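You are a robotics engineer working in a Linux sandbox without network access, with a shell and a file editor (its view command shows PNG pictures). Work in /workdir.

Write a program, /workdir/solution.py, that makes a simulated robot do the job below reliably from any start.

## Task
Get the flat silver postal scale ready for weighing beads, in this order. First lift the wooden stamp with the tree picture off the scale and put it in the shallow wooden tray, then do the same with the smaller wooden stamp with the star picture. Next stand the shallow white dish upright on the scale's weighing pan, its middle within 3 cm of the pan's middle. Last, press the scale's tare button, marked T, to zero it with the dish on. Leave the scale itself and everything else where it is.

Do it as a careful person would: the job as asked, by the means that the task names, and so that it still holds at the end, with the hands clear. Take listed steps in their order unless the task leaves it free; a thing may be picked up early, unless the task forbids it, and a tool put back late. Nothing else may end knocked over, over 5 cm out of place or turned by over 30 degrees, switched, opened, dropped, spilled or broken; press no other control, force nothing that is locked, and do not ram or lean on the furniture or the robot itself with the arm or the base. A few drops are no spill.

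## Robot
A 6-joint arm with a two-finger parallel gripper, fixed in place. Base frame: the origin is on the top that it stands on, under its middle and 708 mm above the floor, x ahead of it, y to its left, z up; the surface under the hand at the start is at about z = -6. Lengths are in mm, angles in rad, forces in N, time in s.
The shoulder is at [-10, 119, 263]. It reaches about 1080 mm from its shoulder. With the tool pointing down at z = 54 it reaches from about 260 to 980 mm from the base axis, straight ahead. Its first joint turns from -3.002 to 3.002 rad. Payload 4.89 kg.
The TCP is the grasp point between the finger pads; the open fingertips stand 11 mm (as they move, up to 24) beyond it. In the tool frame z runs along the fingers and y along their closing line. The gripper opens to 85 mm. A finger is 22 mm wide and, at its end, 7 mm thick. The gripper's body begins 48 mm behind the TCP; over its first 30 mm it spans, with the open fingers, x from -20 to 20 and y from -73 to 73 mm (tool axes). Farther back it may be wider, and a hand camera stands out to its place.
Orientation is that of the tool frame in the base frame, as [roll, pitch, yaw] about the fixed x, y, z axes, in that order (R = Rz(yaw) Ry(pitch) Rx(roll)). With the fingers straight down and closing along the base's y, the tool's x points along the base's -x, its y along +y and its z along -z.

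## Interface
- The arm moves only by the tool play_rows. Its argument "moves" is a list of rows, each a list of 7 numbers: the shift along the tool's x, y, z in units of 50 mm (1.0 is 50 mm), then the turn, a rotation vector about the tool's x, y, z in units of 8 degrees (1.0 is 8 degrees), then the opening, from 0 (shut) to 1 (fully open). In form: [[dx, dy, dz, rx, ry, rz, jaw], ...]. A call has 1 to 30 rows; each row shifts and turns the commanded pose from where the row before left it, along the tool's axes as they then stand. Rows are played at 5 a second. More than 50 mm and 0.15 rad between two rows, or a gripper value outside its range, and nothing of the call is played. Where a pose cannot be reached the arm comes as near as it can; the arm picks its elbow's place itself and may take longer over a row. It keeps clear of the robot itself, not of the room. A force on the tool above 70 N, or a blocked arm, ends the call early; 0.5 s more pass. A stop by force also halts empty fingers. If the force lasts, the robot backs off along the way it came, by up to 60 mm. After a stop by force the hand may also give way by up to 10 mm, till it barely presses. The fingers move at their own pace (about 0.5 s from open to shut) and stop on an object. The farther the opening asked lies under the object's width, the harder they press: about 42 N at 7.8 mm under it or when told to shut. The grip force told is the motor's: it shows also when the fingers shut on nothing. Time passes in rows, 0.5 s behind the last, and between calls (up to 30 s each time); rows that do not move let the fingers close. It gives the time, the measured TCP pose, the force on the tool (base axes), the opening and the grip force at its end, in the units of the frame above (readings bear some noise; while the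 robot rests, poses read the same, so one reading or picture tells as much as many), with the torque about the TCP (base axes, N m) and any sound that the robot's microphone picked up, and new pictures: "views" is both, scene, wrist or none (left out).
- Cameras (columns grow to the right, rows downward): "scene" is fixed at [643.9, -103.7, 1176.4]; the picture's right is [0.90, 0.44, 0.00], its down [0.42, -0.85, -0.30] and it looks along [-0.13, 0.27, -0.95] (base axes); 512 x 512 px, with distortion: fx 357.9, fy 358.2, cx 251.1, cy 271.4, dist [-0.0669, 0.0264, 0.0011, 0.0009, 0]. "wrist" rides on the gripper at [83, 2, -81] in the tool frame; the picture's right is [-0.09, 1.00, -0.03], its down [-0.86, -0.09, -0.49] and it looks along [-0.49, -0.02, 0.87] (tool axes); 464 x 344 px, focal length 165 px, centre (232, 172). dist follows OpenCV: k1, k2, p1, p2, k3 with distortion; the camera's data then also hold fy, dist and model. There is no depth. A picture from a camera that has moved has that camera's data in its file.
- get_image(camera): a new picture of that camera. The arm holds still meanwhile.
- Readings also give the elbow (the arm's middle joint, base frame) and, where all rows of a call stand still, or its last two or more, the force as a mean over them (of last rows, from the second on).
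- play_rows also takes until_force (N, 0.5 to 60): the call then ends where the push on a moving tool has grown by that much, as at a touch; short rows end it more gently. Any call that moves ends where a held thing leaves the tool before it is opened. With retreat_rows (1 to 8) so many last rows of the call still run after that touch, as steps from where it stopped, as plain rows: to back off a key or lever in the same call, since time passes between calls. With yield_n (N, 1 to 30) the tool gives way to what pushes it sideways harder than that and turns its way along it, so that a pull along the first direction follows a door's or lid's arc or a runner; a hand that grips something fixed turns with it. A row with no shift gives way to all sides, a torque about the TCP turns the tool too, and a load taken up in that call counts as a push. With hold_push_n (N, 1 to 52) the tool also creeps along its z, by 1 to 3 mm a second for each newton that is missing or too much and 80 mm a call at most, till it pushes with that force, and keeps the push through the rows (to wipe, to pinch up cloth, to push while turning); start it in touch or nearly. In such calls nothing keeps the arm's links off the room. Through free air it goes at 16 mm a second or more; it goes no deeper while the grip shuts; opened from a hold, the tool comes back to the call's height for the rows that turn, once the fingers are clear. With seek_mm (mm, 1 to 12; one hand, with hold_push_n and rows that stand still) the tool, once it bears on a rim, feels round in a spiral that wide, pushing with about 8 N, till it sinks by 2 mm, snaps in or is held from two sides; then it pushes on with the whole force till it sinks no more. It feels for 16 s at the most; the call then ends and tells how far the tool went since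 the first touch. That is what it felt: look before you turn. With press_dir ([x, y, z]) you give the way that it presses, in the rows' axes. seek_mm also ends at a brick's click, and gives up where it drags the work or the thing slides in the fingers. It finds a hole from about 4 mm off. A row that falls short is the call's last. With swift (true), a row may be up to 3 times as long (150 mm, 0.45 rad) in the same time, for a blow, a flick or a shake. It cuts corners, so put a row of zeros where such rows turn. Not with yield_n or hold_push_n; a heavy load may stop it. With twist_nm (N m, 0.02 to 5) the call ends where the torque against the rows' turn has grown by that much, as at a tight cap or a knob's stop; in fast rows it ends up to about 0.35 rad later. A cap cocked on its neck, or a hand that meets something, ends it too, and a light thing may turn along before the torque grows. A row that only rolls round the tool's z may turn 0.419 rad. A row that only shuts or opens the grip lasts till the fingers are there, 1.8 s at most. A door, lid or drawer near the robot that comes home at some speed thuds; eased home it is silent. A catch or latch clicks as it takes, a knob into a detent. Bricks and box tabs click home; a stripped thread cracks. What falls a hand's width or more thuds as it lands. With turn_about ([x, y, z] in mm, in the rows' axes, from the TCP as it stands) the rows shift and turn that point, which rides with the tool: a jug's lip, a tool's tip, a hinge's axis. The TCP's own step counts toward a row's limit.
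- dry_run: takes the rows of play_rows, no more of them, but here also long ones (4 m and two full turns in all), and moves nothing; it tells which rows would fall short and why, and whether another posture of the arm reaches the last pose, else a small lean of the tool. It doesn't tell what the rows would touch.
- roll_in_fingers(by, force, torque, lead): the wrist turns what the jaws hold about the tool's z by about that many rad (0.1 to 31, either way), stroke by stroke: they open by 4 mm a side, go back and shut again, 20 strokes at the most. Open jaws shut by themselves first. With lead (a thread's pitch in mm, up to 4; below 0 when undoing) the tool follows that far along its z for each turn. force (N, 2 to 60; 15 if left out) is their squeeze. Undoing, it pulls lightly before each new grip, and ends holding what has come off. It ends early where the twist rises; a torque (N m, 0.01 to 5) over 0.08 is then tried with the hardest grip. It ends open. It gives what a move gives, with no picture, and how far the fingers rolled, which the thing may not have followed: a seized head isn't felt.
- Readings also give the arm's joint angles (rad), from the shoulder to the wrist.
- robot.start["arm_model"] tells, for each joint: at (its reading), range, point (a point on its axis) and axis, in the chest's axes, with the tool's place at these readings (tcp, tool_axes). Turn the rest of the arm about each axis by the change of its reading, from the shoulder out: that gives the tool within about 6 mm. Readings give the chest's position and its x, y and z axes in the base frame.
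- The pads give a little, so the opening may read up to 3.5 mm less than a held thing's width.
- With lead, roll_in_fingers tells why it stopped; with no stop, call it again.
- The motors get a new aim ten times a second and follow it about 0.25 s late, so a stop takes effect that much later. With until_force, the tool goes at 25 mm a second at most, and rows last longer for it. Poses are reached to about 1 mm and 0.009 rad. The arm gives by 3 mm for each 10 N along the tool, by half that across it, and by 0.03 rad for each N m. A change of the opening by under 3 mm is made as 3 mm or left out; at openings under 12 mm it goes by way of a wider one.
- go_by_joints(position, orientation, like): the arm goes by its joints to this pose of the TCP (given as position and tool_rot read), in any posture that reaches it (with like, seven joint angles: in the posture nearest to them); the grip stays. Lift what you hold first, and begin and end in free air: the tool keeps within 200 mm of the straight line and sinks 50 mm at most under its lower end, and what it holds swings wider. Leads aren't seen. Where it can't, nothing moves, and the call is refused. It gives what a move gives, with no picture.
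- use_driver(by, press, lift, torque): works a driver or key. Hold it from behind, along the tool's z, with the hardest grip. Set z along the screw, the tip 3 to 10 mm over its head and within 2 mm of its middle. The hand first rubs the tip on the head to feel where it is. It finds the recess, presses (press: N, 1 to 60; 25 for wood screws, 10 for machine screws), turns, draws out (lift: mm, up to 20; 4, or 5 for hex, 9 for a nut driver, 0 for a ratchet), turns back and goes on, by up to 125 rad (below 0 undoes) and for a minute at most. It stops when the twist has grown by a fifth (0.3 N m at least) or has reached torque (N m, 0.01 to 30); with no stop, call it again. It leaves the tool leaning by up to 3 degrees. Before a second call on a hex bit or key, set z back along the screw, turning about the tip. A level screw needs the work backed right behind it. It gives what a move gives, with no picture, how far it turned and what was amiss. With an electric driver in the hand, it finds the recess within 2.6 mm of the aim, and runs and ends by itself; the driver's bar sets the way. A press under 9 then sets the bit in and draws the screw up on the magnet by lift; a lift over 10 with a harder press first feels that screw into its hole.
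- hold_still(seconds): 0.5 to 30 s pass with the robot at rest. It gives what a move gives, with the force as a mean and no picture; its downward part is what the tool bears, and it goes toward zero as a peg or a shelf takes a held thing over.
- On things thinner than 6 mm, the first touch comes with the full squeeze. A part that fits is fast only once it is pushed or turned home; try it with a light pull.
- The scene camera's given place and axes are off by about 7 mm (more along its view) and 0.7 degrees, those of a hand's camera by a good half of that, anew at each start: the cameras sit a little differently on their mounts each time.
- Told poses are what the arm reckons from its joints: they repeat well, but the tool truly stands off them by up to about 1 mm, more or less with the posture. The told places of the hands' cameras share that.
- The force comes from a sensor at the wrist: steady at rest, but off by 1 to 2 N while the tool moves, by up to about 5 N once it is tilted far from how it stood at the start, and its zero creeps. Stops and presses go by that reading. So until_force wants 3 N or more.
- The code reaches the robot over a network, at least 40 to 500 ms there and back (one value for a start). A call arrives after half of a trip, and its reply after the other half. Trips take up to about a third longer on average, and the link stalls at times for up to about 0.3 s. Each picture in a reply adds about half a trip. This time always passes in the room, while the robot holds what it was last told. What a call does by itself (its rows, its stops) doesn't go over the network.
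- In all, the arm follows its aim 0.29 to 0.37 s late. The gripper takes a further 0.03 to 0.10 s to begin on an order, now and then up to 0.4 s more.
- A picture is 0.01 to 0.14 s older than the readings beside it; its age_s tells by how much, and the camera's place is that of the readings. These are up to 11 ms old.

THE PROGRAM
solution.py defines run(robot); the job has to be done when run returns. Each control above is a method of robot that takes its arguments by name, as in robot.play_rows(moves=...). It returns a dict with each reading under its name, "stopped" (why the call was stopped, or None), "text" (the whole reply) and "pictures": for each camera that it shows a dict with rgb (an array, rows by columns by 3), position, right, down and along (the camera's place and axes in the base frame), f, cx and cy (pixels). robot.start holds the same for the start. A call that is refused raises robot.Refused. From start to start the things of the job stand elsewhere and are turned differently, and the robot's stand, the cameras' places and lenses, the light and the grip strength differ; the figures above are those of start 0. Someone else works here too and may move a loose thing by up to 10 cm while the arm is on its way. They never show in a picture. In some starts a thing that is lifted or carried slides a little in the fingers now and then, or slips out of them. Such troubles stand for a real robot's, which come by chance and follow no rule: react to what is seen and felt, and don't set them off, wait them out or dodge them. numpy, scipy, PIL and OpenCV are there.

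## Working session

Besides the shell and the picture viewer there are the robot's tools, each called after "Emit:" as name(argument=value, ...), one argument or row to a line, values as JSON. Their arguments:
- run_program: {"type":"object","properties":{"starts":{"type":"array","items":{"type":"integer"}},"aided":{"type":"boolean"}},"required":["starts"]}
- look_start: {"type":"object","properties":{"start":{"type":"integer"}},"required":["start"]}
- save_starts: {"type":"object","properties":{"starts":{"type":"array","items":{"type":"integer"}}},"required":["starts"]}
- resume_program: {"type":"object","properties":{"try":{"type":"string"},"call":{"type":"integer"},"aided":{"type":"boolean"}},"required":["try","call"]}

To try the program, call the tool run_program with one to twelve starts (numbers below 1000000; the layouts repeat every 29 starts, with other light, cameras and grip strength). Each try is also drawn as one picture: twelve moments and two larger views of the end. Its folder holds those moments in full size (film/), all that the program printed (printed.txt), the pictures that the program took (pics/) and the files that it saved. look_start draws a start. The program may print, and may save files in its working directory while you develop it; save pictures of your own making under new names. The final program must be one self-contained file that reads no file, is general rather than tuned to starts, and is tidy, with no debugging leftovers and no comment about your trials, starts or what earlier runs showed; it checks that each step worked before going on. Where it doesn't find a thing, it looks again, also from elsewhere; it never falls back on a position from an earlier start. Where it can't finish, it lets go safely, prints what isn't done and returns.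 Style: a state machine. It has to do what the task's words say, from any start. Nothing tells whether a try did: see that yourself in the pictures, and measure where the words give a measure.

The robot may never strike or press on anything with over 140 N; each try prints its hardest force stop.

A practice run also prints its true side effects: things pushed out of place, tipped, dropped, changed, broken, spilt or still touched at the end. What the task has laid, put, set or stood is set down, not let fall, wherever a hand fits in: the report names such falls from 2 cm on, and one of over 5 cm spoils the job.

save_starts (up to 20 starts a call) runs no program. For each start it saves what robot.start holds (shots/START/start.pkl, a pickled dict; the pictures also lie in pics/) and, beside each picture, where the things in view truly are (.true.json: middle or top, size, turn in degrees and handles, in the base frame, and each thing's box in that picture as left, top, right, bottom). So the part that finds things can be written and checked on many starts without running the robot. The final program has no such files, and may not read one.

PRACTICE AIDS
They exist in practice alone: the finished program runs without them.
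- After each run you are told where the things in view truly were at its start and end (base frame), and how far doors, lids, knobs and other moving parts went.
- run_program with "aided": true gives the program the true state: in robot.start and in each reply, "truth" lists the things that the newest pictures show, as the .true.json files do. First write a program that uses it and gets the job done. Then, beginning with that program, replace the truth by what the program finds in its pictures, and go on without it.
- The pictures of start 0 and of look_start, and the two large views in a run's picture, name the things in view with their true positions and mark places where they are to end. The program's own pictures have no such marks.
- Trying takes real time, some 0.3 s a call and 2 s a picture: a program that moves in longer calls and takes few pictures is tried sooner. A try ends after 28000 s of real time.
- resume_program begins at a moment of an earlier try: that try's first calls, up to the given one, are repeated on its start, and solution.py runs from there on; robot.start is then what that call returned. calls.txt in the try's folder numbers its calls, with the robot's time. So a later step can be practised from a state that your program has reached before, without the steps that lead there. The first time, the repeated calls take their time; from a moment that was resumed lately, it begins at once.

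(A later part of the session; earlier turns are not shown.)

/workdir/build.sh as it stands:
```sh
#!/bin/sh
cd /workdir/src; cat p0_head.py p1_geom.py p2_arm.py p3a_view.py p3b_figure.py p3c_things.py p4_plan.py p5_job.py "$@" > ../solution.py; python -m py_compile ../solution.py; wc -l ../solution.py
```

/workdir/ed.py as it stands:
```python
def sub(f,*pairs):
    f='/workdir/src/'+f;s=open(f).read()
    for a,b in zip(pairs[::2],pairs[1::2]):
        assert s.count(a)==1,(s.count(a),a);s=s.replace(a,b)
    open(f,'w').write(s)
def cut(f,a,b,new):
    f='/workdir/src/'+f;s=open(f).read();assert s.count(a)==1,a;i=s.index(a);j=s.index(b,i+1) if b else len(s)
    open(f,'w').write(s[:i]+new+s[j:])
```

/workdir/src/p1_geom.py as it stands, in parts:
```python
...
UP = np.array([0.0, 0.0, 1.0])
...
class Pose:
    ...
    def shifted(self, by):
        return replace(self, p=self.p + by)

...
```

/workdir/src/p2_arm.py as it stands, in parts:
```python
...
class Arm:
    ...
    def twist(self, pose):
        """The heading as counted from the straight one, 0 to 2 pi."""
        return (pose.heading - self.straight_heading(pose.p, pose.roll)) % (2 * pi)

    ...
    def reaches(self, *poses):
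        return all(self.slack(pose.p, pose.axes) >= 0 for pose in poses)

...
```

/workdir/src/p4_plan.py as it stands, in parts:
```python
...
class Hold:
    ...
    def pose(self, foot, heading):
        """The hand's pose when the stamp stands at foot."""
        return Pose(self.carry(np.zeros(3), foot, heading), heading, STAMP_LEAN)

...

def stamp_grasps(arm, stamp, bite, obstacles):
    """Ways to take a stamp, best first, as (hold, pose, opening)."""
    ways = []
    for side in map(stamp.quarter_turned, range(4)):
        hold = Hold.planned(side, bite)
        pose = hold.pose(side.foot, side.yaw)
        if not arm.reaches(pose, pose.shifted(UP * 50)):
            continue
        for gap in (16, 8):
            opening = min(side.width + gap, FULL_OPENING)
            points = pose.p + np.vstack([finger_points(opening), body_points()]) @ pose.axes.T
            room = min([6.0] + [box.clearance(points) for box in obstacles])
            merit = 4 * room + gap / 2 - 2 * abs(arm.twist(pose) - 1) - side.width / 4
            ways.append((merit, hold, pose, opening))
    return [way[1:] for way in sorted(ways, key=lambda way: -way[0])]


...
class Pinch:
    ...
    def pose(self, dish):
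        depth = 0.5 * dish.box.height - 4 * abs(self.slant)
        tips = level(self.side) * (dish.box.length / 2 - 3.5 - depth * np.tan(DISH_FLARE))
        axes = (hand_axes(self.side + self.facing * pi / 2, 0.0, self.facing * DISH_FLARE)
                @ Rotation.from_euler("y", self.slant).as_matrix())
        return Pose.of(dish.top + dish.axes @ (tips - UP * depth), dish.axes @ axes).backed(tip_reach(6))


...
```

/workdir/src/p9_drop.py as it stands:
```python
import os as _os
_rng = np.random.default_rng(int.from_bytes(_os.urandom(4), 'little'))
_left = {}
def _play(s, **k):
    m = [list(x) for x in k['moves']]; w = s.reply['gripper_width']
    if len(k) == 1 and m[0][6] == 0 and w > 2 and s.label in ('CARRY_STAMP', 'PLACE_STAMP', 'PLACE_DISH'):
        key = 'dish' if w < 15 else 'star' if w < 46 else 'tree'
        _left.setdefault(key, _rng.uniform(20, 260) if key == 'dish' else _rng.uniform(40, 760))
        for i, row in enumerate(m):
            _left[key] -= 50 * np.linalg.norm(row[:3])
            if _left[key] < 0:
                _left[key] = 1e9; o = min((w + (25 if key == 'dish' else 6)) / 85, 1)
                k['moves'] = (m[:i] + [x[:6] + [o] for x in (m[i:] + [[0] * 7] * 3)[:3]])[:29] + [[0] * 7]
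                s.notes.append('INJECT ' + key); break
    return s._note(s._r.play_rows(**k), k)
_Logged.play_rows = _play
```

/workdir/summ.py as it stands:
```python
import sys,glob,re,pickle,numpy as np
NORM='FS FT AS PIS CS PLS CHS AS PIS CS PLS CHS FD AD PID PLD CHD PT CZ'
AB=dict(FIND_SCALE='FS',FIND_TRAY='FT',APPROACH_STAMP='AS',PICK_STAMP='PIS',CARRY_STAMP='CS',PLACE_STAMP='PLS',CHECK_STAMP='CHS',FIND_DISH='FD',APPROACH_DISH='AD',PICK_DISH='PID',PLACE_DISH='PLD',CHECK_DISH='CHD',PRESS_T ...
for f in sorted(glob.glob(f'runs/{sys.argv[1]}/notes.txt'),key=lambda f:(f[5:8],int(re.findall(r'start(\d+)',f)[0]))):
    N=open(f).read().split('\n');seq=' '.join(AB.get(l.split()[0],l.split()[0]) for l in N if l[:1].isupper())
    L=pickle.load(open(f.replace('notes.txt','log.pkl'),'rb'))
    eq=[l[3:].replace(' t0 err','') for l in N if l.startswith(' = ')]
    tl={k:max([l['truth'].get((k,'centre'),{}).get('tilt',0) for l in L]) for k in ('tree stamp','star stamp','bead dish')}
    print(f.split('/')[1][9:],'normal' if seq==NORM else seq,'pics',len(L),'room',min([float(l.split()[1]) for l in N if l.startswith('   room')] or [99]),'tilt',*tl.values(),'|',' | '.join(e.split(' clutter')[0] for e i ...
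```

Emit:
run_program(
  starts=[14,16,17,24,26,27,28],
  aided=true,
)

```text
start 14: the program crashed; ended at 41 s after 22 calls; force stops 0; side effects: none; picture: runs/017_start14/film.png
truly, at the start (base frame, mm): tree stamp middle [411.0, -339.0, 21.0], turned -35.0 degrees; wooden stamp tray top [1027.0, -21.0, -3.0], turned -134.0 degrees; star stamp middle [455.0, -249.0, 21.0], turned 33.0 degrees; bead dish middle [266.0, -283.0, 7.0], turned 68.0 degrees; postal scale pan top [450.0, -327.0, 9.0], turned -32.0 degrees; postal scale tare button middle [440.0, -447.0, 10.0], slid to -0.0 (shut 0.0, open 2.0); postal scale middle [440.0, -342.0, 0.0], turned -32.0 degrees; brown chipboard tag middle [650.0, -196.0, -9.0], turned -29.0 degrees; joy stamp middle [589.0, 18.0, 9.0], turned -104.0 degrees; humbug stamp middle [576.0, 72.0, 7.0], turned -154.0 degrees
truly, at the end (base frame, mm): tree stamp middle [411.0, -339.0, 21.0], turned -35.0 degrees; wooden stamp tray top [1027.0, -21.0, -3.0], turned -134.0 degrees; star stamp middle [455.0, -249.0, 21.0], turned 33.0 degrees; bead dish middle [266.0, -283.0, 7.0], turned 68.0 degrees; postal scale pan top [450.0, -327.0, 9.0], turned -32.0 degrees; postal scale tare button middle [440.0, -447.0, 10.0], slid to -0.0 (shut 0.0, open 2.0); red ink pad lid middle [757.0, -75.0, 6.0], turned -48.0 degrees; red ink pad middle [757.0, -75.0, -1.0], turned -48.0 degrees; joy stamp middle [589.0, 18.0, 9.0], turned -104.0 degrees; small cellophane bag middle [682.0, 129.0, 8.0]; gingerbread stamp middle [644.0, 128.0, 34.0], turned -142.0 degrees; bauble stamp middle [703.0, 151.0, 9.0], turned -50.0 degrees; green ink pad lid middle [857.0, -176.0, 6.0], turned -36.0 degrees;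 green ink pad middle [857.0, -176.0, -1.0], turned -36.0 degrees; brown chipboard tag middle [650.0, -196.0, -9.0], turned -29.0 degrees; cream chipboard tag middle [804.0, -260.0, -9.0], turned -70.0 degrees
truly, parts that move: postal scale tare button slides from 0 (shut) to 2 (open) mm: -0 at the start, -0 to -0 on the way, -0 at the end
Traceback (most recent call last):
  File "solution.py", line 1477, in run
    try: _run(r)
         ~~~~^^^
  File "solution.py", line 1420, in run
    state = getattr(job, state.name.lower())()
  File "solution.py", line 1462, in g
    out = f(job)
  File "solution.py", line 1191, in approach_stamp
    for way in stamp_grasps(self.arm, stamp.box, self.bite, obstacles, most_twist):
               ~~~~~~~~~~~~^^^^^^^^^^^^^^^^^^^^^^^^^^^^^^^^^^^^^^^^^^^^^^^^^^^^^^^
TypeError: stamp_grasps() takes 4 positional arguments but 5 were given

start 16: the program crashed; ended at 41 s after 23 calls; force stops 0; side effects: none; picture: runs/017_start16/film.png
truly, at the start (base frame, mm): tree stamp middle [528.0, -454.0, 25.0], turned 174.0 degrees; wooden stamp tray top [1127.0, -146.0, 2.0], turned -55.0 degrees; star stamp middle [419.0, -421.0, 25.0], turned 39.0 degrees; bead dish middle [310.0, -199.0, 11.0], turned 105.0 degrees; postal scale pan top [499.0, -409.0, 13.0], turned -46.0 degrees; postal scale tare button middle [465.0, -515.0, 14.0], slid to -0.0 (shut 0.0, open 2.0); joy stamp middle [638.0, -82.0, 13.0], turned -106.0 degrees; humbug stamp middle [628.0, -32.0, 11.0], turned -156.0 degrees; gingerbread stamp middle [692.0, 18.0, 36.0], turned -144.0 degrees; holly stamp middle [679.0, 19.0, 13.0], turned -104.0 degrees; large cellophane bag middle [458.0, 37.0, 15.0]; white wrapping paper middle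 [431.0, 43.0, 16.0]; paper gift bag middle [442.0, 50.0, 9.0]; small cellophane bag middle [727.0, 17.0, 12.0]; glass craft board middle [560.0, 107.0, -1.0], turned -44.0 degrees; bauble stamp middle [748.0, 37.0, 13.0], turned -52.0 degrees
truly, at the end (base frame, mm): tree stamp middle [528.0, -454.0, 25.0], turned 174.0 degrees; wooden stamp tray top [1127.0, -146.0, 2.0], turned -55.0 degrees; star stamp middle [419.0, -421.0, 25.0], turned 39.0 degrees; bead dish middle [310.0, -199.0, 11.0], turned 105.0 degrees; postal scale pan top [499.0, -409.0, 13.0], turned -46.0 degrees; red ink pad lid middle [772.0, -194.0, 10.0], turned -34.0 degrees; red ink pad middle [772.0, -194.0, 4.0], turned -34.0 degrees; green ink pad lid middle [918.0, -238.0, 10.0], turned -40.0 degrees; green ink pad middle [918.0, -238.0, 4.0], turned -40.0 degrees; small cellophane bag middle [727.0, 17.0, 12.0]; bauble stamp middle [748.0, 37.0, 13.0], turned -52.0 degrees; gingerbread stamp middle [692.0, 18.0, 36.0], turned -144.0 degrees; joy stamp middle [638.0, -82.0, 13.0], turned -106.0 degrees; cream chipboard tag middle [790.0, -345.0, -3.0], turned -87.0 degrees; brown chipboard tag middle [689.0, -301.0, -3.0], turned -16.0 degrees; water mug middle [991.0, 109.0, 41.0], turned -45.0 degrees
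truly, parts that move: postal scale tare button slides from 0 (shut) to 2 (open) mm: -0 at the start, -0 to -0 on the way, -0 at the end; mailing box right flap turns from 0 (shut) to 106 (open) degrees: 106 at the start, 106 to 106 on the way, 106 at the end
Traceback (most recent call last):
  File "solution.py", line 1477, in run
    try: _run(r)
         ~~~~^^^
  File "solution.py", line 1420, in run
    state = getattr(job, state.name.lower())()
  File "solution.py", line 1462, in g
    out = f(job)
  File "solution.py", line 1191, in approach_stamp
    for way in stamp_grasps(self.arm, stamp.box, self.bite, obstacles, most_twist):
               ~~~~~~~~~~~~^^^^^^^^^^^^^^^^^^^^^^^^^^^^^^^^^^^^^^^^^^^^^^^^^^^^^^^
TypeError: stamp_grasps() takes 4 positional arguments but 5 were given

start 17: the program crashed; ended at 41 s after 22 calls; force stops 0; side effects: none; picture: runs/017_start17/film.png
truly, at the start (base frame, mm): tree stamp middle [470.0, -389.0, 24.0], turned -148.0 degrees; wooden stamp tray top [1006.0, -208.0, 2.0], turned -61.0 degrees; star stamp middle [432.0, -493.0, 24.0], turned 162.0 degrees; bead dish middle [336.0, -334.0, 11.0], turned -81.0 degrees; postal scale pan top [444.0, -442.0, 13.0], turned -33.0 degrees; postal scale tare button middle [434.0, -551.0, 14.0], slid to -0.0 (shut 0.0, open 2.0); postal scale middle [435.0, -456.0, 5.0], turned -33.0 degrees; white wrapping paper middle [441.0, 9.0, 16.0]
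truly, at the end (base frame, mm): tree stamp middle [470.0, -389.0, 24.0], turned -148.0 degrees; wooden stamp tray top [1006.0, -208.0, 2.0], turned -61.0 degrees; star stamp middle [432.0, -493.0, 24.0], turned 162.0 degrees; bead dish middle [336.0, -334.0, 11.0], turned -81.0 degrees; postal scale pan top [444.0, -442.0, 13.0], turned -33.0 degrees; postal scale tare button middle [434.0, -551.0, 14.0], slid to -0.0 (shut 0.0, open 2.0); gingerbread stamp middle [691.0, -47.0, 35.0], turned -151.0 degrees; small cellophane bag middle [725.0, -53.0, 12.0]; joy stamp middle [626.0, -137.0, 13.0], turned -114.0 degrees; bauble stamp middle [747.0, -36.0, 13.0], turned -60.0 degrees; humbug stamp middle [623.0, -87.0, 11.0], turned -164.0 degrees; red ink pad lid middle [773.0, -270.0, 10.0], turned -77.0 degrees; red ink pad middle [773.0, -270.0, 4.0], turned -77.0 degrees; brown chipboard tag middle [674.0, -361.0, -3.0], turned -18.0 degrees; green ink pad lid middle [877.0, -340.0, 10.0], turned -26.0 degrees; green ink pad middle [877.0, -340.0, 4.0], turned -26.0 degrees
truly, parts that move: postal scale tare button slides from 0 (shut) to 2 (open) mm: -0 at the start, -0 to -0 on the way, -0 at the end
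Traceback (most recent call last):
  File "solution.py", line 1477, in run
    try: _run(r)
         ~~~~^^^
  File "solution.py", line 1420, in run
    state = getattr(job, state.name.lower())()
  File "solution.py", line 1462, in g
    out = f(job)
  File "solution.py", line 1191, in approach_stamp
    for way in stamp_grasps(self.arm, stamp.box, self.bite, obstacles, most_twist):
               ~~~~~~~~~~~~^^^^^^^^^^^^^^^^^^^^^^^^^^^^^^^^^^^^^^^^^^^^^^^^^^^^^^^
TypeError: stamp_grasps() takes 4 positional arguments but 5 were given

start 24: the program crashed; ended at 42 s after 22 calls; force stops 0; side effects: none; picture: runs/017_start24/film.png
truly, at the start (base frame, mm): tree stamp middle [734.0, 30.0, 22.0], turned 49.0 degrees; wooden stamp tray top [934.0, 584.0, 0.0], turned 65.0 degrees; star stamp middle [708.0, -77.0, 22.0], turned 84.0 degrees; bead dish middle [360.0, 55.0, 9.0], turned 105.0 degrees; postal scale pan top [698.0, -15.0, 11.0], turned -24.0 degrees; postal scale tare button middle [707.0, -126.0, 12.0], slid to -0.0 (shut 0.0, open 2.0); postal scale middle [692.0, -31.0, 3.0], turned -24.0 degrees; white wrapping paper middle [359.0, 303.0, 14.0]; large cellophane bag middle [385.0, 314.0, 13.0]; paper gift bag middle [364.0, 315.0, 7.0]; joy stamp middle [598.0, 332.0, 11.0], turned -68.0 degrees; humbug stamp middle [560.0, 365.0, 9.0], turned -118.0 degrees
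truly, at the end (base frame, mm): tree stamp middle [734.0, 30.0, 22.0], turned 49.0 degrees; wooden stamp tray top [934.0, 584.0, 0.0], turned 65.0 degrees; star stamp middle [708.0, -77.0, 22.0], turned 84.0 degrees; bead dish middle [360.0, 55.0, 9.0], turned 105.0 degrees; postal scale pan top [698.0, -15.0, 11.0], turned -24.0 degrees; postal scale tare button middle [707.0, -126.0, 12.0], slid to -0.0 (shut 0.0, open 2.0); small cellophane bag middle [608.0, 463.0, 9.0]; gingerbread stamp middle [580.0, 443.0, 34.0], turned -106.0 degrees; bauble stamp middle [612.0, 492.0, 11.0], turned -14.0 degrees; red ink pad lid middle [773.0, 352.0, 8.0], turned -12.0 degrees; red ink pad middle [773.0, 352.0, 2.0], turned -12.0 degrees; snowflake stamp middle [851.0, 518.0, 11.0], turned 59.0 degrees; brown chipboard tag middle [768.0, 250.0, -5.0], turned -13.0 degrees; green ink pad lid middle [919.0, 358.0, 8.0], turned -25.0 degrees; green ink pad middle [919.0, 358.0, 2.0], turned -25.0 degrees; water mug middle [750.0, 680.0, 39.0], turned -15.0 degrees
truly, parts that move: postal scale tare button slides from 0 (shut) to 2 (open) mm: -0 at the start, -0 to -0 on the way, -0 at the end; mailing box right flap turns from 0 (shut) to 106 (open) degrees: 106 at the start, 106 to 106 on the way, 106 at the end
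Traceback (most recent call last):
  File "solution.py", line 1477, in run
    try: _run(r)
         ~~~~^^^
  File "solution.py", line 1420, in run
    state = getattr(job, state.name.lower())()
  File "solution.py", line 1462, in g
    out = f(job)
  File "solution.py", line 1191, in approach_stamp
    for way in stamp_grasps(self.arm, stamp.box, self.bite, obstacles, most_twist):
               ~~~~~~~~~~~~^^^^^^^^^^^^^^^^^^^^^^^^^^^^^^^^^^^^^^^^^^^^^^^^^^^^^^^
TypeError: stamp_grasps() takes 4 positional arguments but 5 were given

start 26: the program crashed; ended at 42 s after 22 calls; force stops 0; side effects: none; picture: runs/017_start26/film.png
truly, at the start (base frame, mm): tree stamp middle [557.0, -432.0, 29.0], turned -99.0 degrees; wooden stamp tray top [1111.0, -102.0, 4.0], turned 47.0 degrees; star stamp middle [422.0, -442.0, 29.0], turned -78.0 degrees; bead dish middle [300.0, -245.0, 15.0], turned -144.0 degrees; postal scale pan top [510.0, -472.0, 17.0], turned -60.0 degrees; postal scale tare button middle [444.0, -576.0, 18.0], slid to -0.0 (shut 0.0, open 2.0); gingerbread stamp middle [744.0, 2.0, 42.0], turned -145.0 degrees; humbug stamp middle [673.0, -51.0, 14.0], turned -158.0 degrees; joy stamp middle [682.0, -107.0, 17.0], turned -108.0 degrees; holly stamp middle [730.0, 3.0, 17.0], turned -106.0 degrees; large cellophane bag middle [487.0, 28.0, 19.0]; small cellophane bag middle [783.0, 0.0, 15.0]; glass craft board middle [601.0, 103.0, 1.0], turned -46.0 degrees; white wrapping paper middle [458.0, 36.0, 20.0]; paper gift bag middle [470.0, 43.0, 12.0]; bauble stamp middle [806.0, 21.0, 17.0], turned -54.0 degrees
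truly, at the end (base frame, mm): tree stamp middle [557.0, -432.0, 29.0], turned -99.0 degrees; wooden stamp tray top [1111.0, -102.0, 4.0], turned 47.0 degrees; star stamp middle [422.0, -442.0, 29.0], turned -78.0 degrees; bead dish middle [300.0, -245.0, 15.0], turned -144.0 degrees; postal scale pan top [510.0, -472.0, 17.0], turned -60.0 degrees; postal scale tare button middle [444.0, -576.0, 18.0], slid to -0.0 (shut 0.0, open 2.0); small cellophane bag middle [783.0, 0.0, 15.0]; gingerbread stamp middle [744.0, 2.0, 42.0], turned -145.0 degrees; bauble stamp middle [806.0, 21.0, 17.0], turned -54.0 degrees; red ink pad lid middle [847.0, -211.0, 13.0], turned -52.0 degrees; joy stamp middle [682.0, -107.0, 17.0], turned -108.0 degrees; red ink pad middle [847.0, -211.0, 7.0], turned -52.0 degrees; humbug stamp middle [673.0, -51.0, 14.0], turned -158.0 degrees; snowflake stamp middle [1002.0, -142.0, 17.0], turned 40.0 degrees; brown chipboard tag middle [742.0, -335.0, -1.0], turned 10.0 degrees; mailing box right flap middle [982.0, 168.0, 100.0], turned to 106.0 degrees (shut 0.0, open 106.0)
truly, parts that move: postal scale tare button slides from 0 (shut) to 2 (open) mm: -0 at the start, -0 to -0 on the way, -0 at the end; mailing box right flap turns from 0 (shut) to 106 (open) degrees: 106 at the start, 106 to 106 on the way, 106 at the end
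Traceback (most recent call last):
  File "solution.py", line 1477, in run
    try: _run(r)
         ~~~~^^^
  File "solution.py", line 1420, in run
    state = getattr(job, state.name.lower())()
  File "solution.py", line 1462, in g
    out = f(job)
  File "solution.py", line 1191, in approach_stamp
    for way in stamp_grasps(self.arm, stamp.box, self.bite, obstacles, most_twist):
               ~~~~~~~~~~~~^^^^^^^^^^^^^^^^^^^^^^^^^^^^^^^^^^^^^^^^^^^^^^^^^^^^^^^
TypeError: stamp_grasps() takes 4 positional arguments but 5 were given

start 27: the program crashed; ended at 46 s after 22 calls; force stops 0; side effects: none; picture: runs/017_start27/film.png
truly, at the start (base frame, mm): tree stamp middle [469.0, -406.0, 22.0], turned 7.0 degrees; wooden stamp tray top [1063.0, -109.0, 0.0], turned 45.0 degrees; star stamp middle [406.0, -442.0, 22.0], turned -160.0 degrees; bead dish middle [240.0, -270.0, 9.0], turned -144.0 degrees; postal scale pan top [457.0, -396.0, 11.0], turned -61.0 degrees; postal scale tare button middle [399.0, -488.0, 12.0], slid to -0.0 (shut 0.0, open 2.0); postal scale middle [443.0, -405.0, 3.0], turned -61.0 degrees; brown chipboard tag middle [655.0, -218.0, -5.0], turned -49.0 degrees; ink mixing tile middle [744.0, -451.0, -2.0], turned -31.0 degrees
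truly, at the end (base frame, mm): tree stamp middle [469.0, -406.0, 22.0], turned 7.0 degrees; wooden stamp tray top [1063.0, -109.0, 0.0], turned 45.0 degrees; star stamp middle [406.0, -442.0, 22.0], turned -160.0 degrees; bead dish middle [240.0, -270.0, 9.0], turned -144.0 degrees; postal scale pan top [457.0, -396.0, 11.0], turned -61.0 degrees; gingerbread stamp middle [686.0, -43.0, 12.0], turned -96.0 degrees; red ink pad lid middle [760.0, -183.0, 8.0], turned -74.0 degrees; red ink pad middle [760.0, -183.0, 2.0], turned -74.0 degrees; small cellophane bag middle [680.0, 23.0, 8.0]; bauble stamp middle [709.0, 44.0, 6.0], turned -54.0 degrees; holly stamp middle [646.0, 37.0, 8.0], turned -103.0 degrees; brown chipboard tag middle [655.0, -218.0, -5.0], turned -49.0 degrees; snowflake stamp middle [964.0, -141.0, 11.0], turned 38.0 degrees; green ink pad lid middle [896.0, -251.0, 8.0], turned -8.0 degrees; green ink pad middle [896.0, -251.0, 2.0], turned -8.0 degrees; water mug middle [937.0, 124.0, 38.0], turned -19.0 degrees
truly, parts that move: postal scale tare button slides from 0 (shut) to 2 (open) mm: -0 at the start, -0 to -0 on the way, -0 at the end; mailing box front flap turns from 0 (shut) to 116 (open) degrees: 116 at the start, 116 to 116 on the way, 116 at the end; mailing box right flap turns from 0 (shut) to 106 (open) degrees: 106 at the start, 106 to 106 on the way, 106 at the end
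Traceback (most recent call last):
  File "solution.py", line 1477, in run
    try: _run(r)
         ~~~~^^^
  File "solution.py", line 1420, in run
    state = getattr(job, state.name.lower())()
  File "solution.py", line 1462, in g
    out = f(job)
  File "solution.py", line 1191, in approach_stamp
    for way in stamp_grasps(self.arm, stamp.box, self.bite, obstacles, most_twist):
               ~~~~~~~~~~~~^^^^^^^^^^^^^^^^^^^^^^^^^^^^^^^^^^^^^^^^^^^^^^^^^^^^^^^
TypeError: stamp_grasps() takes 4 positional arguments but 5 were given

start 28: the program crashed; ended at 43 s after 22 calls; force stops 0; side effects: none; picture: runs/017_start28/film.png
truly, at the start (base frame, mm): tree stamp middle [500.0, -260.0, 24.0], turned 40.0 degrees; wooden stamp tray top [1067.0, -23.0, 2.0], turned -24.0 degrees; star stamp middle [414.0, -351.0, 24.0], turned -67.0 degrees; bead dish middle [238.0, -241.0, 11.0], turned 30.0 degrees; postal scale pan top [495.0, -325.0, 13.0], turned -36.0 degrees; postal scale tare button middle [479.0, -433.0, 14.0], slid to -0.0 (shut 0.0, open 2.0); postal scale middle [485.0, -339.0, 5.0], turned -36.0 degrees; joy stamp middle [614.0, 7.0, 13.0], turned -103.0 degrees; large cellophane bag middle [430.0, 112.0, 15.0]; white wrapping paper middle [403.0, 117.0, 16.0]; humbug stamp middle [601.0, 55.0, 11.0], turned -153.0 degrees; paper gift bag middle [414.0, 124.0, 9.0]; brown chipboard tag middle [692.0, -200.0, -3.0], turned 14.0 degrees; gingerbread stamp middle [661.0, 108.0, 36.0], turned -141.0 degrees; holly stamp middle [648.0, 108.0, 13.0], turned -101.0 degrees; red ink pad lid middle [768.0, -74.0, 10.0], turned -47.0 degrees
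truly, at the end (base frame, mm): tree stamp middle [500.0, -260.0, 24.0], turned 40.0 degrees; wooden stamp tray top [1067.0, -23.0, 2.0], turned -24.0 degrees; star stamp middle [414.0, -351.0, 24.0], turned -67.0 degrees; bead dish middle [238.0, -241.0, 11.0], turned 30.0 degrees; postal scale pan top [495.0, -325.0, 13.0], turned -36.0 degrees; postal scale tare button middle [479.0, -433.0, 14.0], slid to -0.0 (shut 0.0, open 2.0); red ink pad lid middle [768.0, -74.0, 10.0], turned -47.0 degrees; red ink pad middle [768.0, -74.0, 4.0], turned -47.0 degrees; small cellophane bag middle [696.0, 109.0, 12.0]; bauble stamp middle [714.0, 130.0, 13.0], turned -49.0 degrees; gingerbread stamp middle [661.0, 108.0, 36.0], turned -141.0 degrees; holly stamp middle [648.0, 108.0, 13.0], turned -101.0 degrees; green ink pad lid middle [917.0, -147.0, 10.0], turned -19.0 degrees; green ink pad middle [917.0, -147.0, 4.0], turned -19.0 degrees; brown chipboard tag middle [692.0, -200.0, -3.0], turned 14.0 degrees; snowflake stamp middle [1000.0, 57.0, 13.0], turned -30.0 degrees
truly, parts that move: postal scale tare button slides from 0 (shut) to 2 (open) mm: -0 at the start, -0 to -0 on the way, -0 at the end
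Traceback (most recent call last):
  File "solution.py", line 1477, in run
    try: _run(r)
         ~~~~^^^
  File "solution.py", line 1420, in run
    state = getattr(job, state.name.lower())()
  File "solution.py", line 1462, in g
    out = f(job)
  File "solution.py", line 1191, in approach_stamp
    for way in stamp_grasps(self.arm, stamp.box, self.bite, obstacles, most_twist):
               ~~~~~~~~~~~~^^^^^^^^^^^^^^^^^^^^^^^^^^^^^^^^^^^^^^^^^^^^^^^^^^^^^^^
TypeError: stamp_grasps() takes 4 positional arguments but 5 were given
```

```bash
cd /workdir && python - <<'E'
from ed import *
sub('p4_plan.py','def stamp_grasps(arm, stamp, bite, obstacles):','def stamp_grasps(arm, stamp, bite, obstacles, most_twist):',
'        if not arm.reaches(pose, pose.shifted(UP * 50)):','        if arm.twist(pose) > most_twist or not arm.reaches(pose, pose.shifted(UP * 50)):')
E
./build.sh p9_log.py p9_drop.py; python -m pyflakes --version; python -m pylint --version; python -m mypy --version
```

```text
1497 ../solution.py
python3.13: No module named pyflakes
python3.13: No module named pylint
python3.13: No module named mypy
```

Emit:
run_program(
  starts=[14],
  aided=true,
)

```text
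start 14: the program ran to its end; ended at 211 s after 135 calls; force stops 0; side effects: none; picture: runs/018_start14/film.png
truly, at the start (base frame, mm): tree stamp middle [411.0, -339.0, 21.0], turned -35.0 degrees; wooden stamp tray top [1027.0, -21.0, -3.0], turned -134.0 degrees; star stamp middle [455.0, -249.0, 21.0], turned 33.0 degrees; bead dish middle [266.0, -283.0, 7.0], turned 68.0 degrees; postal scale pan top [450.0, -327.0, 9.0], turned -32.0 degrees; postal scale tare button middle [440.0, -447.0, 10.0], slid to -0.0 (shut 0.0, open 2.0); postal scale middle [440.0, -342.0, 0.0], turned -32.0 degrees; brown chipboard tag middle [650.0, -196.0, -9.0], turned -29.0 degrees; joy stamp middle [589.0, 18.0, 9.0], turned -104.0 degrees; humbug stamp middle [576.0, 72.0, 7.0], turned -154.0 degrees
truly, at the end (base frame, mm): tree stamp middle [1048.0, 1.0, 9.0], turned -79.0 degrees; wooden stamp tray top [1027.0, -21.0, -3.0], turned -134.0 degrees; star stamp middle [977.0, -41.0, 9.0], turned 4.0 degrees; bead dish middle [454.0, -325.0, 25.0], turned 94.0 degrees; postal scale pan top [450.0, -327.0, 9.0], turned -32.0 degrees; postal scale tare button middle [441.0, -448.0, 10.0], slid to -0.0 (shut 0.0, open 2.0); postal scale middle [440.0, -343.0, 0.0], turned -32.0 degrees; brown chipboard tag middle [650.0, -196.0, -9.0], turned -29.0 degrees; ink mixing tile middle [834.0, -455.0, -6.0], turned 8.0 degrees; cream chipboard tag middle [804.0, -260.0, -9.0], turned -70.0 degrees
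truly, parts that move: postal scale tare button slides from 0 (shut) to 2 (open) mm: -0 at the start, -0 to 2 on the way, -0 at the end; small spray bottle trigger turns from 0 (shut) to 20 (open) degrees: -0 at the start, -0 to -0 on the way, -0 at the end; video light switch turns from -12 (shut) to 12 (open) degrees: 12 at the start, 12 to 12 on the way, 12 at the end
The stamps are in the tray, the dish is on the pan and the scale reads zero.
```

Emit:
run_program(
  starts=[16,17,24,26,27,28],
  aided=true,
)

```text
start 16: the program ran to its end; ended at 245 s after 164 calls; force stops 0; side effects: stamp star tipped; stamp star was dropped, not set down; star stamp was let fall 6 cm into its place; picture: runs/019_start16/film.png
truly, at the start (base frame, mm): tree stamp middle [528.0, -454.0, 25.0], turned 174.0 degrees; wooden stamp tray top [1127.0, -146.0, 2.0], turned -55.0 degrees; star stamp middle [419.0, -421.0, 25.0], turned 39.0 degrees; bead dish middle [310.0, -199.0, 11.0], turned 105.0 degrees; postal scale pan top [499.0, -409.0, 13.0], turned -46.0 degrees; postal scale tare button middle [465.0, -515.0, 14.0], slid to -0.0 (shut 0.0, open 2.0); joy stamp middle [638.0, -82.0, 13.0], turned -106.0 degrees; humbug stamp middle [628.0, -32.0, 11.0], turned -156.0 degrees; gingerbread stamp middle [692.0, 18.0, 36.0], turned -144.0 degrees; holly stamp middle [679.0, 19.0, 13.0], turned -104.0 degrees; large cellophane bag middle [458.0, 37.0, 15.0]; white wrapping paper middle [431.0, 43.0, 16.0]; paper gift bag middle [442.0, 50.0, 9.0]; small cellophane bag middle [727.0, 17.0, 12.0]; glass craft board middle [560.0, 107.0, -1.0], turned -44.0 degrees; bauble stamp middle [748.0, 37.0, 13.0], turned -52.0 degrees
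truly, at the end (base frame, mm): tree stamp middle [1096.0, -159.0, 13.0], turned -179.0 degrees; wooden stamp tray top [1127.0, -146.0, 2.0], turned -55.0 degrees; star stamp middle [651.0, -344.0, 14.0], turned 147.0 degrees; bead dish middle [310.0, -199.0, 11.0], turned 105.0 degrees; postal scale pan top [499.0, -409.0, 13.0], turned -46.0 degrees; humbug stamp middle [628.0, -32.0, 11.0], turned -156.0 degrees; joy stamp middle [638.0, -82.0, 13.0], turned -106.0 degrees; large cellophane bag middle [458.0, 37.0, 15.0]; white wrapping paper middle [431.0, 43.0, 16.0]; paper gift bag middle [442.0, 50.0, 9.0]; holly stamp middle [679.0, 19.0, 13.0], turned -104.0 degrees; gingerbread stamp middle [692.0, 18.0, 36.0], turned -144.0 degrees; glass craft board middle [560.0, 107.0, -1.0], turned -44.0 degrees; small cellophane bag middle [727.0, 17.0, 12.0]; bauble stamp middle [748.0, 37.0, 13.0], turned -52.0 degrees; red ink pad lid middle [772.0, -194.0, 10.0], turned -34.0 degrees
truly, parts that move: postal scale tare button slides from 0 (shut) to 2 (open) mm: -0 at the start, -0 to -0 on the way, -0 at the end; mailing box right flap turns from 0 (shut) to 106 (open) degrees: 106 at the start, 106 to 106 on the way, 106 at the end; video light switch turns from -12 (shut) to 12 (open) degrees: 12 at the start, 12 to 12 on the way, 12 at the end; mailing box front flap turns from 0 (shut) to 116 (open) degrees: 116 at the start, 116 to 116 on the way, 116 at the end; mailing box left flap turns from 0 (shut) to 112 (open) degrees: 112 at the start, 112 to 112 on the way, 112 at the end; embossing press lever turns from 0 (shut) to 23 (open) degrees: -0 at the start, -0 to -0 on the way, -0 at the end; embossing die slides from 0 (shut) to 10 (open) mm: -0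 at the start, -0 to -0 on the way, -0 at the end
Stopping, as the star stamp is nowhere to be seen. Not done: put the star stamp in the tray; stand the dish on the pan; zero the scale.

start 17: the program ran to its end; ended at 255 s after 160 calls; force stops 0; side effects: none; picture: runs/019_start17/film.png
truly, at the start (base frame, mm): tree stamp middle [470.0, -389.0, 24.0], turned -148.0 degrees; wooden stamp tray top [1006.0, -208.0, 2.0], turned -61.0 degrees; star stamp middle [432.0, -493.0, 24.0], turned 162.0 degrees; bead dish middle [336.0, -334.0, 11.0], turned -81.0 degrees; postal scale pan top [444.0, -442.0, 13.0], turned -33.0 degrees; postal scale tare button middle [434.0, -551.0, 14.0], slid to -0.0 (shut 0.0, open 2.0); postal scale middle [435.0, -456.0, 5.0], turned -33.0 degrees; white wrapping paper middle [441.0, 9.0, 16.0]
truly, at the end (base frame, mm): tree stamp middle [1052.0, -245.0, 13.0], turned 86.0 degrees; wooden stamp tray top [1006.0, -208.0, 2.0], turned -61.0 degrees; star stamp middle [968.0, -198.0, 13.0], turned 175.0 degrees; bead dish middle [448.0, -446.0, 28.0], turned -73.0 degrees; postal scale pan top [444.0, -442.0, 13.0], turned -33.0 degrees; postal scale tare button middle [434.0, -551.0, 14.0], slid to -0.0 (shut 0.0, open 2.0); postal scale middle [435.0, -456.0, 5.0], turned -33.0 degrees; brown chipboard tag middle [674.0, -361.0, -3.0], turned -18.0 degrees; ink mixing tile middle [736.0, -613.0, 0.0], turned -90.0 degrees; cream chipboard tag middle [779.0, -428.0, -3.0], turned -51.0 degrees; red ink pad lid middle [773.0, -270.0, 10.0], turned -77.0 degrees; joy stamp middle [626.0, -137.0, 13.0], turned -114.0 degrees; felt wiping block middle [876.0, -571.0, 8.0], turned -92.0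 degrees
truly, parts that move: postal scale tare button slides from 0 (shut) to 2 (open) mm: -0 at the start, -0 to 1.9 on the way, -0 at the end; mailing box right flap turns from 0 (shut) to 106 (open) degrees: 106 at the start, 106 to 106 on the way, 106 at the end
The stamps are in the tray, the dish is on the pan and the scale reads zero.

start 24: the program ran to its end; ended at 274 s after 171 calls; force stops 0; side effects: none; picture: runs/019_start24/film.png
truly, at the start (base frame, mm): tree stamp middle [734.0, 30.0, 22.0], turned 49.0 degrees; wooden stamp tray top [934.0, 584.0, 0.0], turned 65.0 degrees; star stamp middle [708.0, -77.0, 22.0], turned 84.0 degrees; bead dish middle [360.0, 55.0, 9.0], turned 105.0 degrees; postal scale pan top [698.0, -15.0, 11.0], turned -24.0 degrees; postal scale tare button middle [707.0, -126.0, 12.0], slid to -0.0 (shut 0.0, open 2.0); postal scale middle [692.0, -31.0, 3.0], turned -24.0 degrees; white wrapping paper middle [359.0, 303.0, 14.0]; large cellophane bag middle [385.0, 314.0, 13.0]; paper gift bag middle [364.0, 315.0, 7.0]; joy stamp middle [598.0, 332.0, 11.0], turned -68.0 degrees; humbug stamp middle [560.0, 365.0, 9.0], turned -118.0 degrees
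truly, at the end (base frame, mm): tree stamp middle [917.0, 587.0, 11.0], turned 47.0 degrees; wooden stamp tray top [934.0, 584.0, 0.0], turned 65.0 degrees; star stamp middle [929.0, 489.0, 11.0], turned 52.0 degrees; bead dish middle [700.0, -17.0, 26.0], turned 124.0 degrees; postal scale pan top [698.0, -15.0, 11.0], turned -24.0 degrees; postal scale tare button middle [707.0, -126.0, 12.0], slid to -0.0 (shut 0.0, open 2.0); postal scale middle [692.0, -31.0, 3.0], turned -24.0 degrees; ink mixing tile middle [976.0, 103.0, -3.0], turned -26.0 degrees; cream chipboard tag middle [869.0, 195.0, -5.0], turned -3.0 degrees; brown chipboard tag middle [773.0, 254.0, -5.0], turned -16.0 degrees; red ink pad lid middle [773.0, 352.0, 8.0], turned -12.0 degrees; joy stamp middle [598.0, 332.0, 11.0], turned -68.0 degrees; felt wiping block middle [1040.0, 288.0, 6.0], turned 46.0 degrees; green ink pad lid middle [919.0, 358.0, 8.0], turned -25.0 degrees
truly, parts that move: postal scale tare button slides from 0 (shut) to 2 (open) mm: -0 at the start, -0 to 1.9 on the way, -0 at the end; mailing box right flap turns from 0 (shut) to 106 (open) degrees: 106 at the start, 106 to 106 on the way, 106 at the end; video light switch turns from -12 (shut) to 12 (open) degrees: 12 at the start, 12 to 12 on the way, 12 at the end
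The stamps are in the tray, the dish is on the pan and the scale reads zero.

start 26: the program ran to its end; ended at 283 s after 180 calls; force stops 0; side effects: stamp star tipped; stamp star was dropped, not set down; star stamp was let fall 5 cm into its place; picture: runs/019_start26/film.png
truly, at the start (base frame, mm): tree stamp middle [557.0, -432.0, 29.0], turned -99.0 degrees; wooden stamp tray top [1111.0, -102.0, 4.0], turned 47.0 degrees; star stamp middle [422.0, -442.0, 29.0], turned -78.0 degrees; bead dish middle [300.0, -245.0, 15.0], turned -144.0 degrees; postal scale pan top [510.0, -472.0, 17.0], turned -60.0 degrees; postal scale tare button middle [444.0, -576.0, 18.0], slid to -0.0 (shut 0.0, open 2.0); gingerbread stamp middle [744.0, 2.0, 42.0], turned -145.0 degrees; humbug stamp middle [673.0, -51.0, 14.0], turned -158.0 degrees; joy stamp middle [682.0, -107.0, 17.0], turned -108.0 degrees; holly stamp middle [730.0, 3.0, 17.0], turned -106.0 degrees; large cellophane bag middle [487.0, 28.0, 19.0]; small cellophane bag middle [783.0, 0.0, 15.0]; glass craft board middle [601.0, 103.0, 1.0], turned -46.0 degrees; white wrapping paper middle [458.0, 36.0, 20.0]; paper gift bag middle [470.0, 43.0, 12.0]; bauble stamp middle [806.0, 21.0, 17.0], turned -54.0 degrees
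truly, at the end (base frame, mm): tree stamp middle [1103.0, -100.0, 17.0], turned -86.0 degrees; wooden stamp tray top [1111.0, -102.0, 4.0], turned 47.0 degrees; star stamp middle [889.0, -72.0, 15.0], turned 143.0 degrees; bead dish middle [300.0, -245.0, 15.0], turned -144.0 degrees; postal scale pan top [510.0, -472.0, 17.0], turned -60.0 degrees; postal scale tare button middle [444.0, -576.0, 18.0], slid to -0.0 (shut 0.0, open 2.0); joy stamp middle [682.0, -107.0, 17.0], turned -108.0 degrees; red ink pad lid middle [847.0, -211.0, 13.0], turned -52.0 degrees; red ink pad middle [847.0, -211.0, 7.0], turned -52.0 degrees; brown chipboard tag middle [742.0, -335.0, -1.0], turned 10.0 degrees; humbug stamp middle [673.0, -51.0, 14.0], turned -158.0 degrees; gingerbread stamp middle [744.0, 2.0, 42.0], turned -145.0 degrees; holly stamp middle [730.0, 3.0, 17.0], turned -106.0 degrees; small cellophane bag middle [783.0, 0.0, 15.0]; bauble stamp middle [806.0, 21.0, 17.0], turned -54.0 degrees; cream chipboard tag middle [877.0, -414.0, -1.0], turned -8.0 degrees
truly, parts that move: postal scale tare button slides from 0 (shut) to 2 (open) mm: -0 at the start, -0 to -0 on the way, -0 at the end; mailing box right flap turns from 0 (shut) to 106 (open) degrees: 106 at the start, 106 to 106 on the way, 106 at the end; video light switch turns from -12 (shut) to 12 (open) degrees: 12 at the start, 12 to 12 on the way, 12 at the end; mailing box front flap turns from 0 (shut) to 116 (open) degrees: 116 at the start, 116 to 116 on the way, 116 at the end; embossing press lever turns from 0 (shut) to 23 (open) degrees: -0 at the start, -0 to -0 on the way, -0 at the end; embossing die slides from 0 (shut) to 11 (open) mm: -0 at the start, -0 to -0 on the way, -0 at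 the end
Stopping, as the star stamp is nowhere to be seen. Not done: put the star stamp in the tray; stand the dish on the pan; zero the scale.

start 27: the program ran to its end; ended at 271 s after 154 calls; force stops 0; side effects: none; picture: runs/019_start27/film.png
truly, at the start (base frame, mm): tree stamp middle [469.0, -406.0, 22.0], turned 7.0 degrees; wooden stamp tray top [1063.0, -109.0, 0.0], turned 45.0 degrees; star stamp middle [406.0, -442.0, 22.0], turned -160.0 degrees; bead dish middle [240.0, -270.0, 9.0], turned -144.0 degrees; postal scale pan top [457.0, -396.0, 11.0], turned -61.0 degrees; postal scale tare button middle [399.0, -488.0, 12.0], slid to -0.0 (shut 0.0, open 2.0); postal scale middle [443.0, -405.0, 3.0], turned -61.0 degrees; brown chipboard tag middle [655.0, -218.0, -5.0], turned -49.0 degrees; ink mixing tile middle [744.0, -451.0, -2.0], turned -31.0 degrees
truly, at the end (base frame, mm): tree stamp middle [1090.0, -73.0, 11.0], turned 6.0 degrees; wooden stamp tray top [1063.0, -109.0, 0.0], turned 45.0 degrees; star stamp middle [1036.0, -150.0, 11.0], turned -180.0 degrees; bead dish middle [460.0, -398.0, 26.0], turned -110.0 degrees; postal scale pan top [458.0, -397.0, 11.0], turned -61.0 degrees; postal scale tare button middle [399.0, -488.0, 12.0], slid to -0.0 (shut 0.0, open 2.0); postal scale middle [443.0, -405.0, 3.0], turned -61.0 degrees; ink mixing tile middle [744.0, -451.0, -2.0], turned -31.0 degrees; brown chipboard tag middle [655.0, -218.0, -5.0], turned -49.0 degrees; cream chipboard tag middle [786.0, -338.0, -5.0], turned -25.0 degrees; red ink pad lid middle [760.0, -183.0, 8.0], turned -74.0 degrees; red ink pad middle [760.0, -183.0, 2.0], turned -74.0 degrees
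truly, parts that move: postal scale tare button slides from 0 (shut) to 2 (open) mm: -0 at the start, -0 to 1.8 on the way, -0 at the end; mailing box front flap turns from 0 (shut) to 116 (open) degrees: 116 at the start, 116 to 116 on the way, 116 at the end; mailing box right flap turns from 0 (shut) to 106 (open) degrees: 106 at the start, 106 to 106 on the way, 106 at the end; video light switch turns from -12 (shut) to 12 (open) degrees: 12 at the start, 12 to 12 on the way, 12 at the end
The stamps are in the tray, the dish is on the pan and the scale reads zero.

start 28: the program ran to its end; ended at 311 s after 190 calls; force stops 0; side effects: none; picture: runs/019_start28/film.png
truly, at the start (base frame, mm): tree stamp middle [500.0, -260.0, 24.0], turned 40.0 degrees; wooden stamp tray top [1067.0, -23.0, 2.0], turned -24.0 degrees; star stamp middle [414.0, -351.0, 24.0], turned -67.0 degrees; bead dish middle [238.0, -241.0, 11.0], turned 30.0 degrees; postal scale pan top [495.0, -325.0, 13.0], turned -36.0 degrees; postal scale tare button middle [479.0, -433.0, 14.0], slid to -0.0 (shut 0.0, open 2.0); postal scale middle [485.0, -339.0, 5.0], turned -36.0 degrees; joy stamp middle [614.0, 7.0, 13.0], turned -103.0 degrees; large cellophane bag middle [430.0, 112.0, 15.0]; white wrapping paper middle [403.0, 117.0, 16.0]; humbug stamp middle [601.0, 55.0, 11.0], turned -153.0 degrees; paper gift bag middle [414.0, 124.0, 9.0]; brown chipboard tag middle [692.0, -200.0, -3.0], turned 14.0 degrees; gingerbread stamp middle [661.0, 108.0, 36.0], turned -141.0 degrees; holly stamp middle [648.0, 108.0, 13.0], turned -101.0 degrees; red ink pad lid middle [768.0, -74.0, 10.0], turned -47.0 degrees
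truly, at the end (base frame, mm): tree stamp middle [1095.0, -20.0, 13.0], turned 7.0 degrees; wooden stamp tray top [1067.0, -23.0, 2.0], turned -24.0 degrees; star stamp middle [1025.0, -27.0, 13.0], turned -83.0 degrees; bead dish middle [496.0, -324.0, 28.0], turned 3.0 degrees; postal scale pan top [495.0, -325.0, 13.0], turned -36.0 degrees; postal scale tare button middle [479.0, -434.0, 14.0], slid to -0.0 (shut 0.0, open 2.0); postal scale middle [485.0, -339.0, 5.0], turned -36.0 degrees; brown chipboard tag middle [692.0, -200.0, -3.0], turned 14.0 degrees; cream chipboard tag middle [789.0, -271.0, -3.0], turned -65.0 degrees; ink mixing tile middle [819.0, -450.0, 0.0], turned -60.0 degrees; red ink pad lid middle [768.0, -74.0, 10.0], turned -47.0 degrees; joy stamp middle [614.0, 7.0, 13.0], turned -103.0 degrees; red ink pad middle [768.0, -74.0, 4.0], turned -47.0 degrees; humbug stamp middle [601.0, 55.0, 11.0], turned -153.0 degrees; felt wiping block middle [947.0, -334.0, 9.0], turned -49.0 degrees
truly, parts that move: postal scale tare button slides from 0 (shut) to 2 (open) mm: -0 at the start, -0 to 1.9 on the way, -0 at the end; video light switch turns from -12 (shut) to 12 (open) degrees: 12 at the start, 12 to 12 on the way, 12 at the end; mailing box right flap turns from 0 (shut) to 106 (open) degrees: 106 at the start, 106 to 106 on the way, 106 at the end; embossing press lever turns from 0 (shut) to 23 (open) degrees: -0 at the start, -0 to -0 on the way, -0 at the end
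The stamps are in the tray, the dish is on the pan and the scale reads zero.
```

```bash
cd /workdir && python summ.py '01[89]*' | cut -d'|' -f1
```

```text
14 FS FT AS PIS CS INJECT AFTER_SLIP FIND_STAMP AS PIS CS PLS CHS AS PIS CS INJECT AFTER_SLIP FIND_STAMP AS PIS CS PLS CHS FD AD PID PLD CHD PT CZ pics 37 room 20.0 tilt 19 13 0 
16 FS FT AS PIS CS INJECT AFTER_SLIP FIND_STAMP AS PIS CS PLS CHS AS AS PIS CS INJECT AFTER_SLIP FIND_STAMP pics 55 room 13.4 tilt 0 90 0 
17 FS FT AS PIS CS PLS INJECT AFTER_SLIP FIND_STAMP AS PIS CS PLS CHS AS PIS CS INJECT AFTER_SLIP FIND_STAMP AS PIS CS PLS CHS FD AD PID PLD INJECT AFTER_SLIP FD AD PID PLD CHD PT CZ pics 44 room 20.0 tilt 4 13 6 
24 FS FT AS PIS CS INJECT AFTER_SLIP FIND_STAMP AS PIS CS PLS CHS AS PIS CS INJECT AFTER_SLIP FIND_STAMP AS PIS CS PLS CHS FD AD PID PLD INJECT AFTER_SLIP FD AD PID PLD CHD PT CZ pics 48 room 20.0 tilt 4 0 0 
26 FS FT AS PIS CS INJECT AFTER_SLIP FIND_STAMP AS PIS CS PLS CHS AS PIS CS PLS INJECT AFTER_SLIP FIND_STAMP pics 61 room 20.0 tilt 0 167 0 
27 FS FT AS PIS CS INJECT AFTER_SLIP FIND_STAMP AS AS PIS CS PLS CHS AS PIS CS INJECT AFTER_SLIP FIND_STAMP AS PIS CS PLS CHS FD AD PID PLD INJECT AFTER_SLIP FD AD PID PLD CHD PT CZ pics 41 room 20.0 tilt 1 0 0 
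28 FS FT AS AS PIS CS PLS INJECT AFTER_SLIP FIND_STAMP AS PIS CS PLS CHS AS PIS CS INJECT AFTER_SLIP FIND_STAMP AS PIS CS PLS CHS FD AD PID PLD INJECT AFTER_SLIP FD AD PID PLD CHD PT CZ pics 55 room 20.0 tilt 0 0 0 
```

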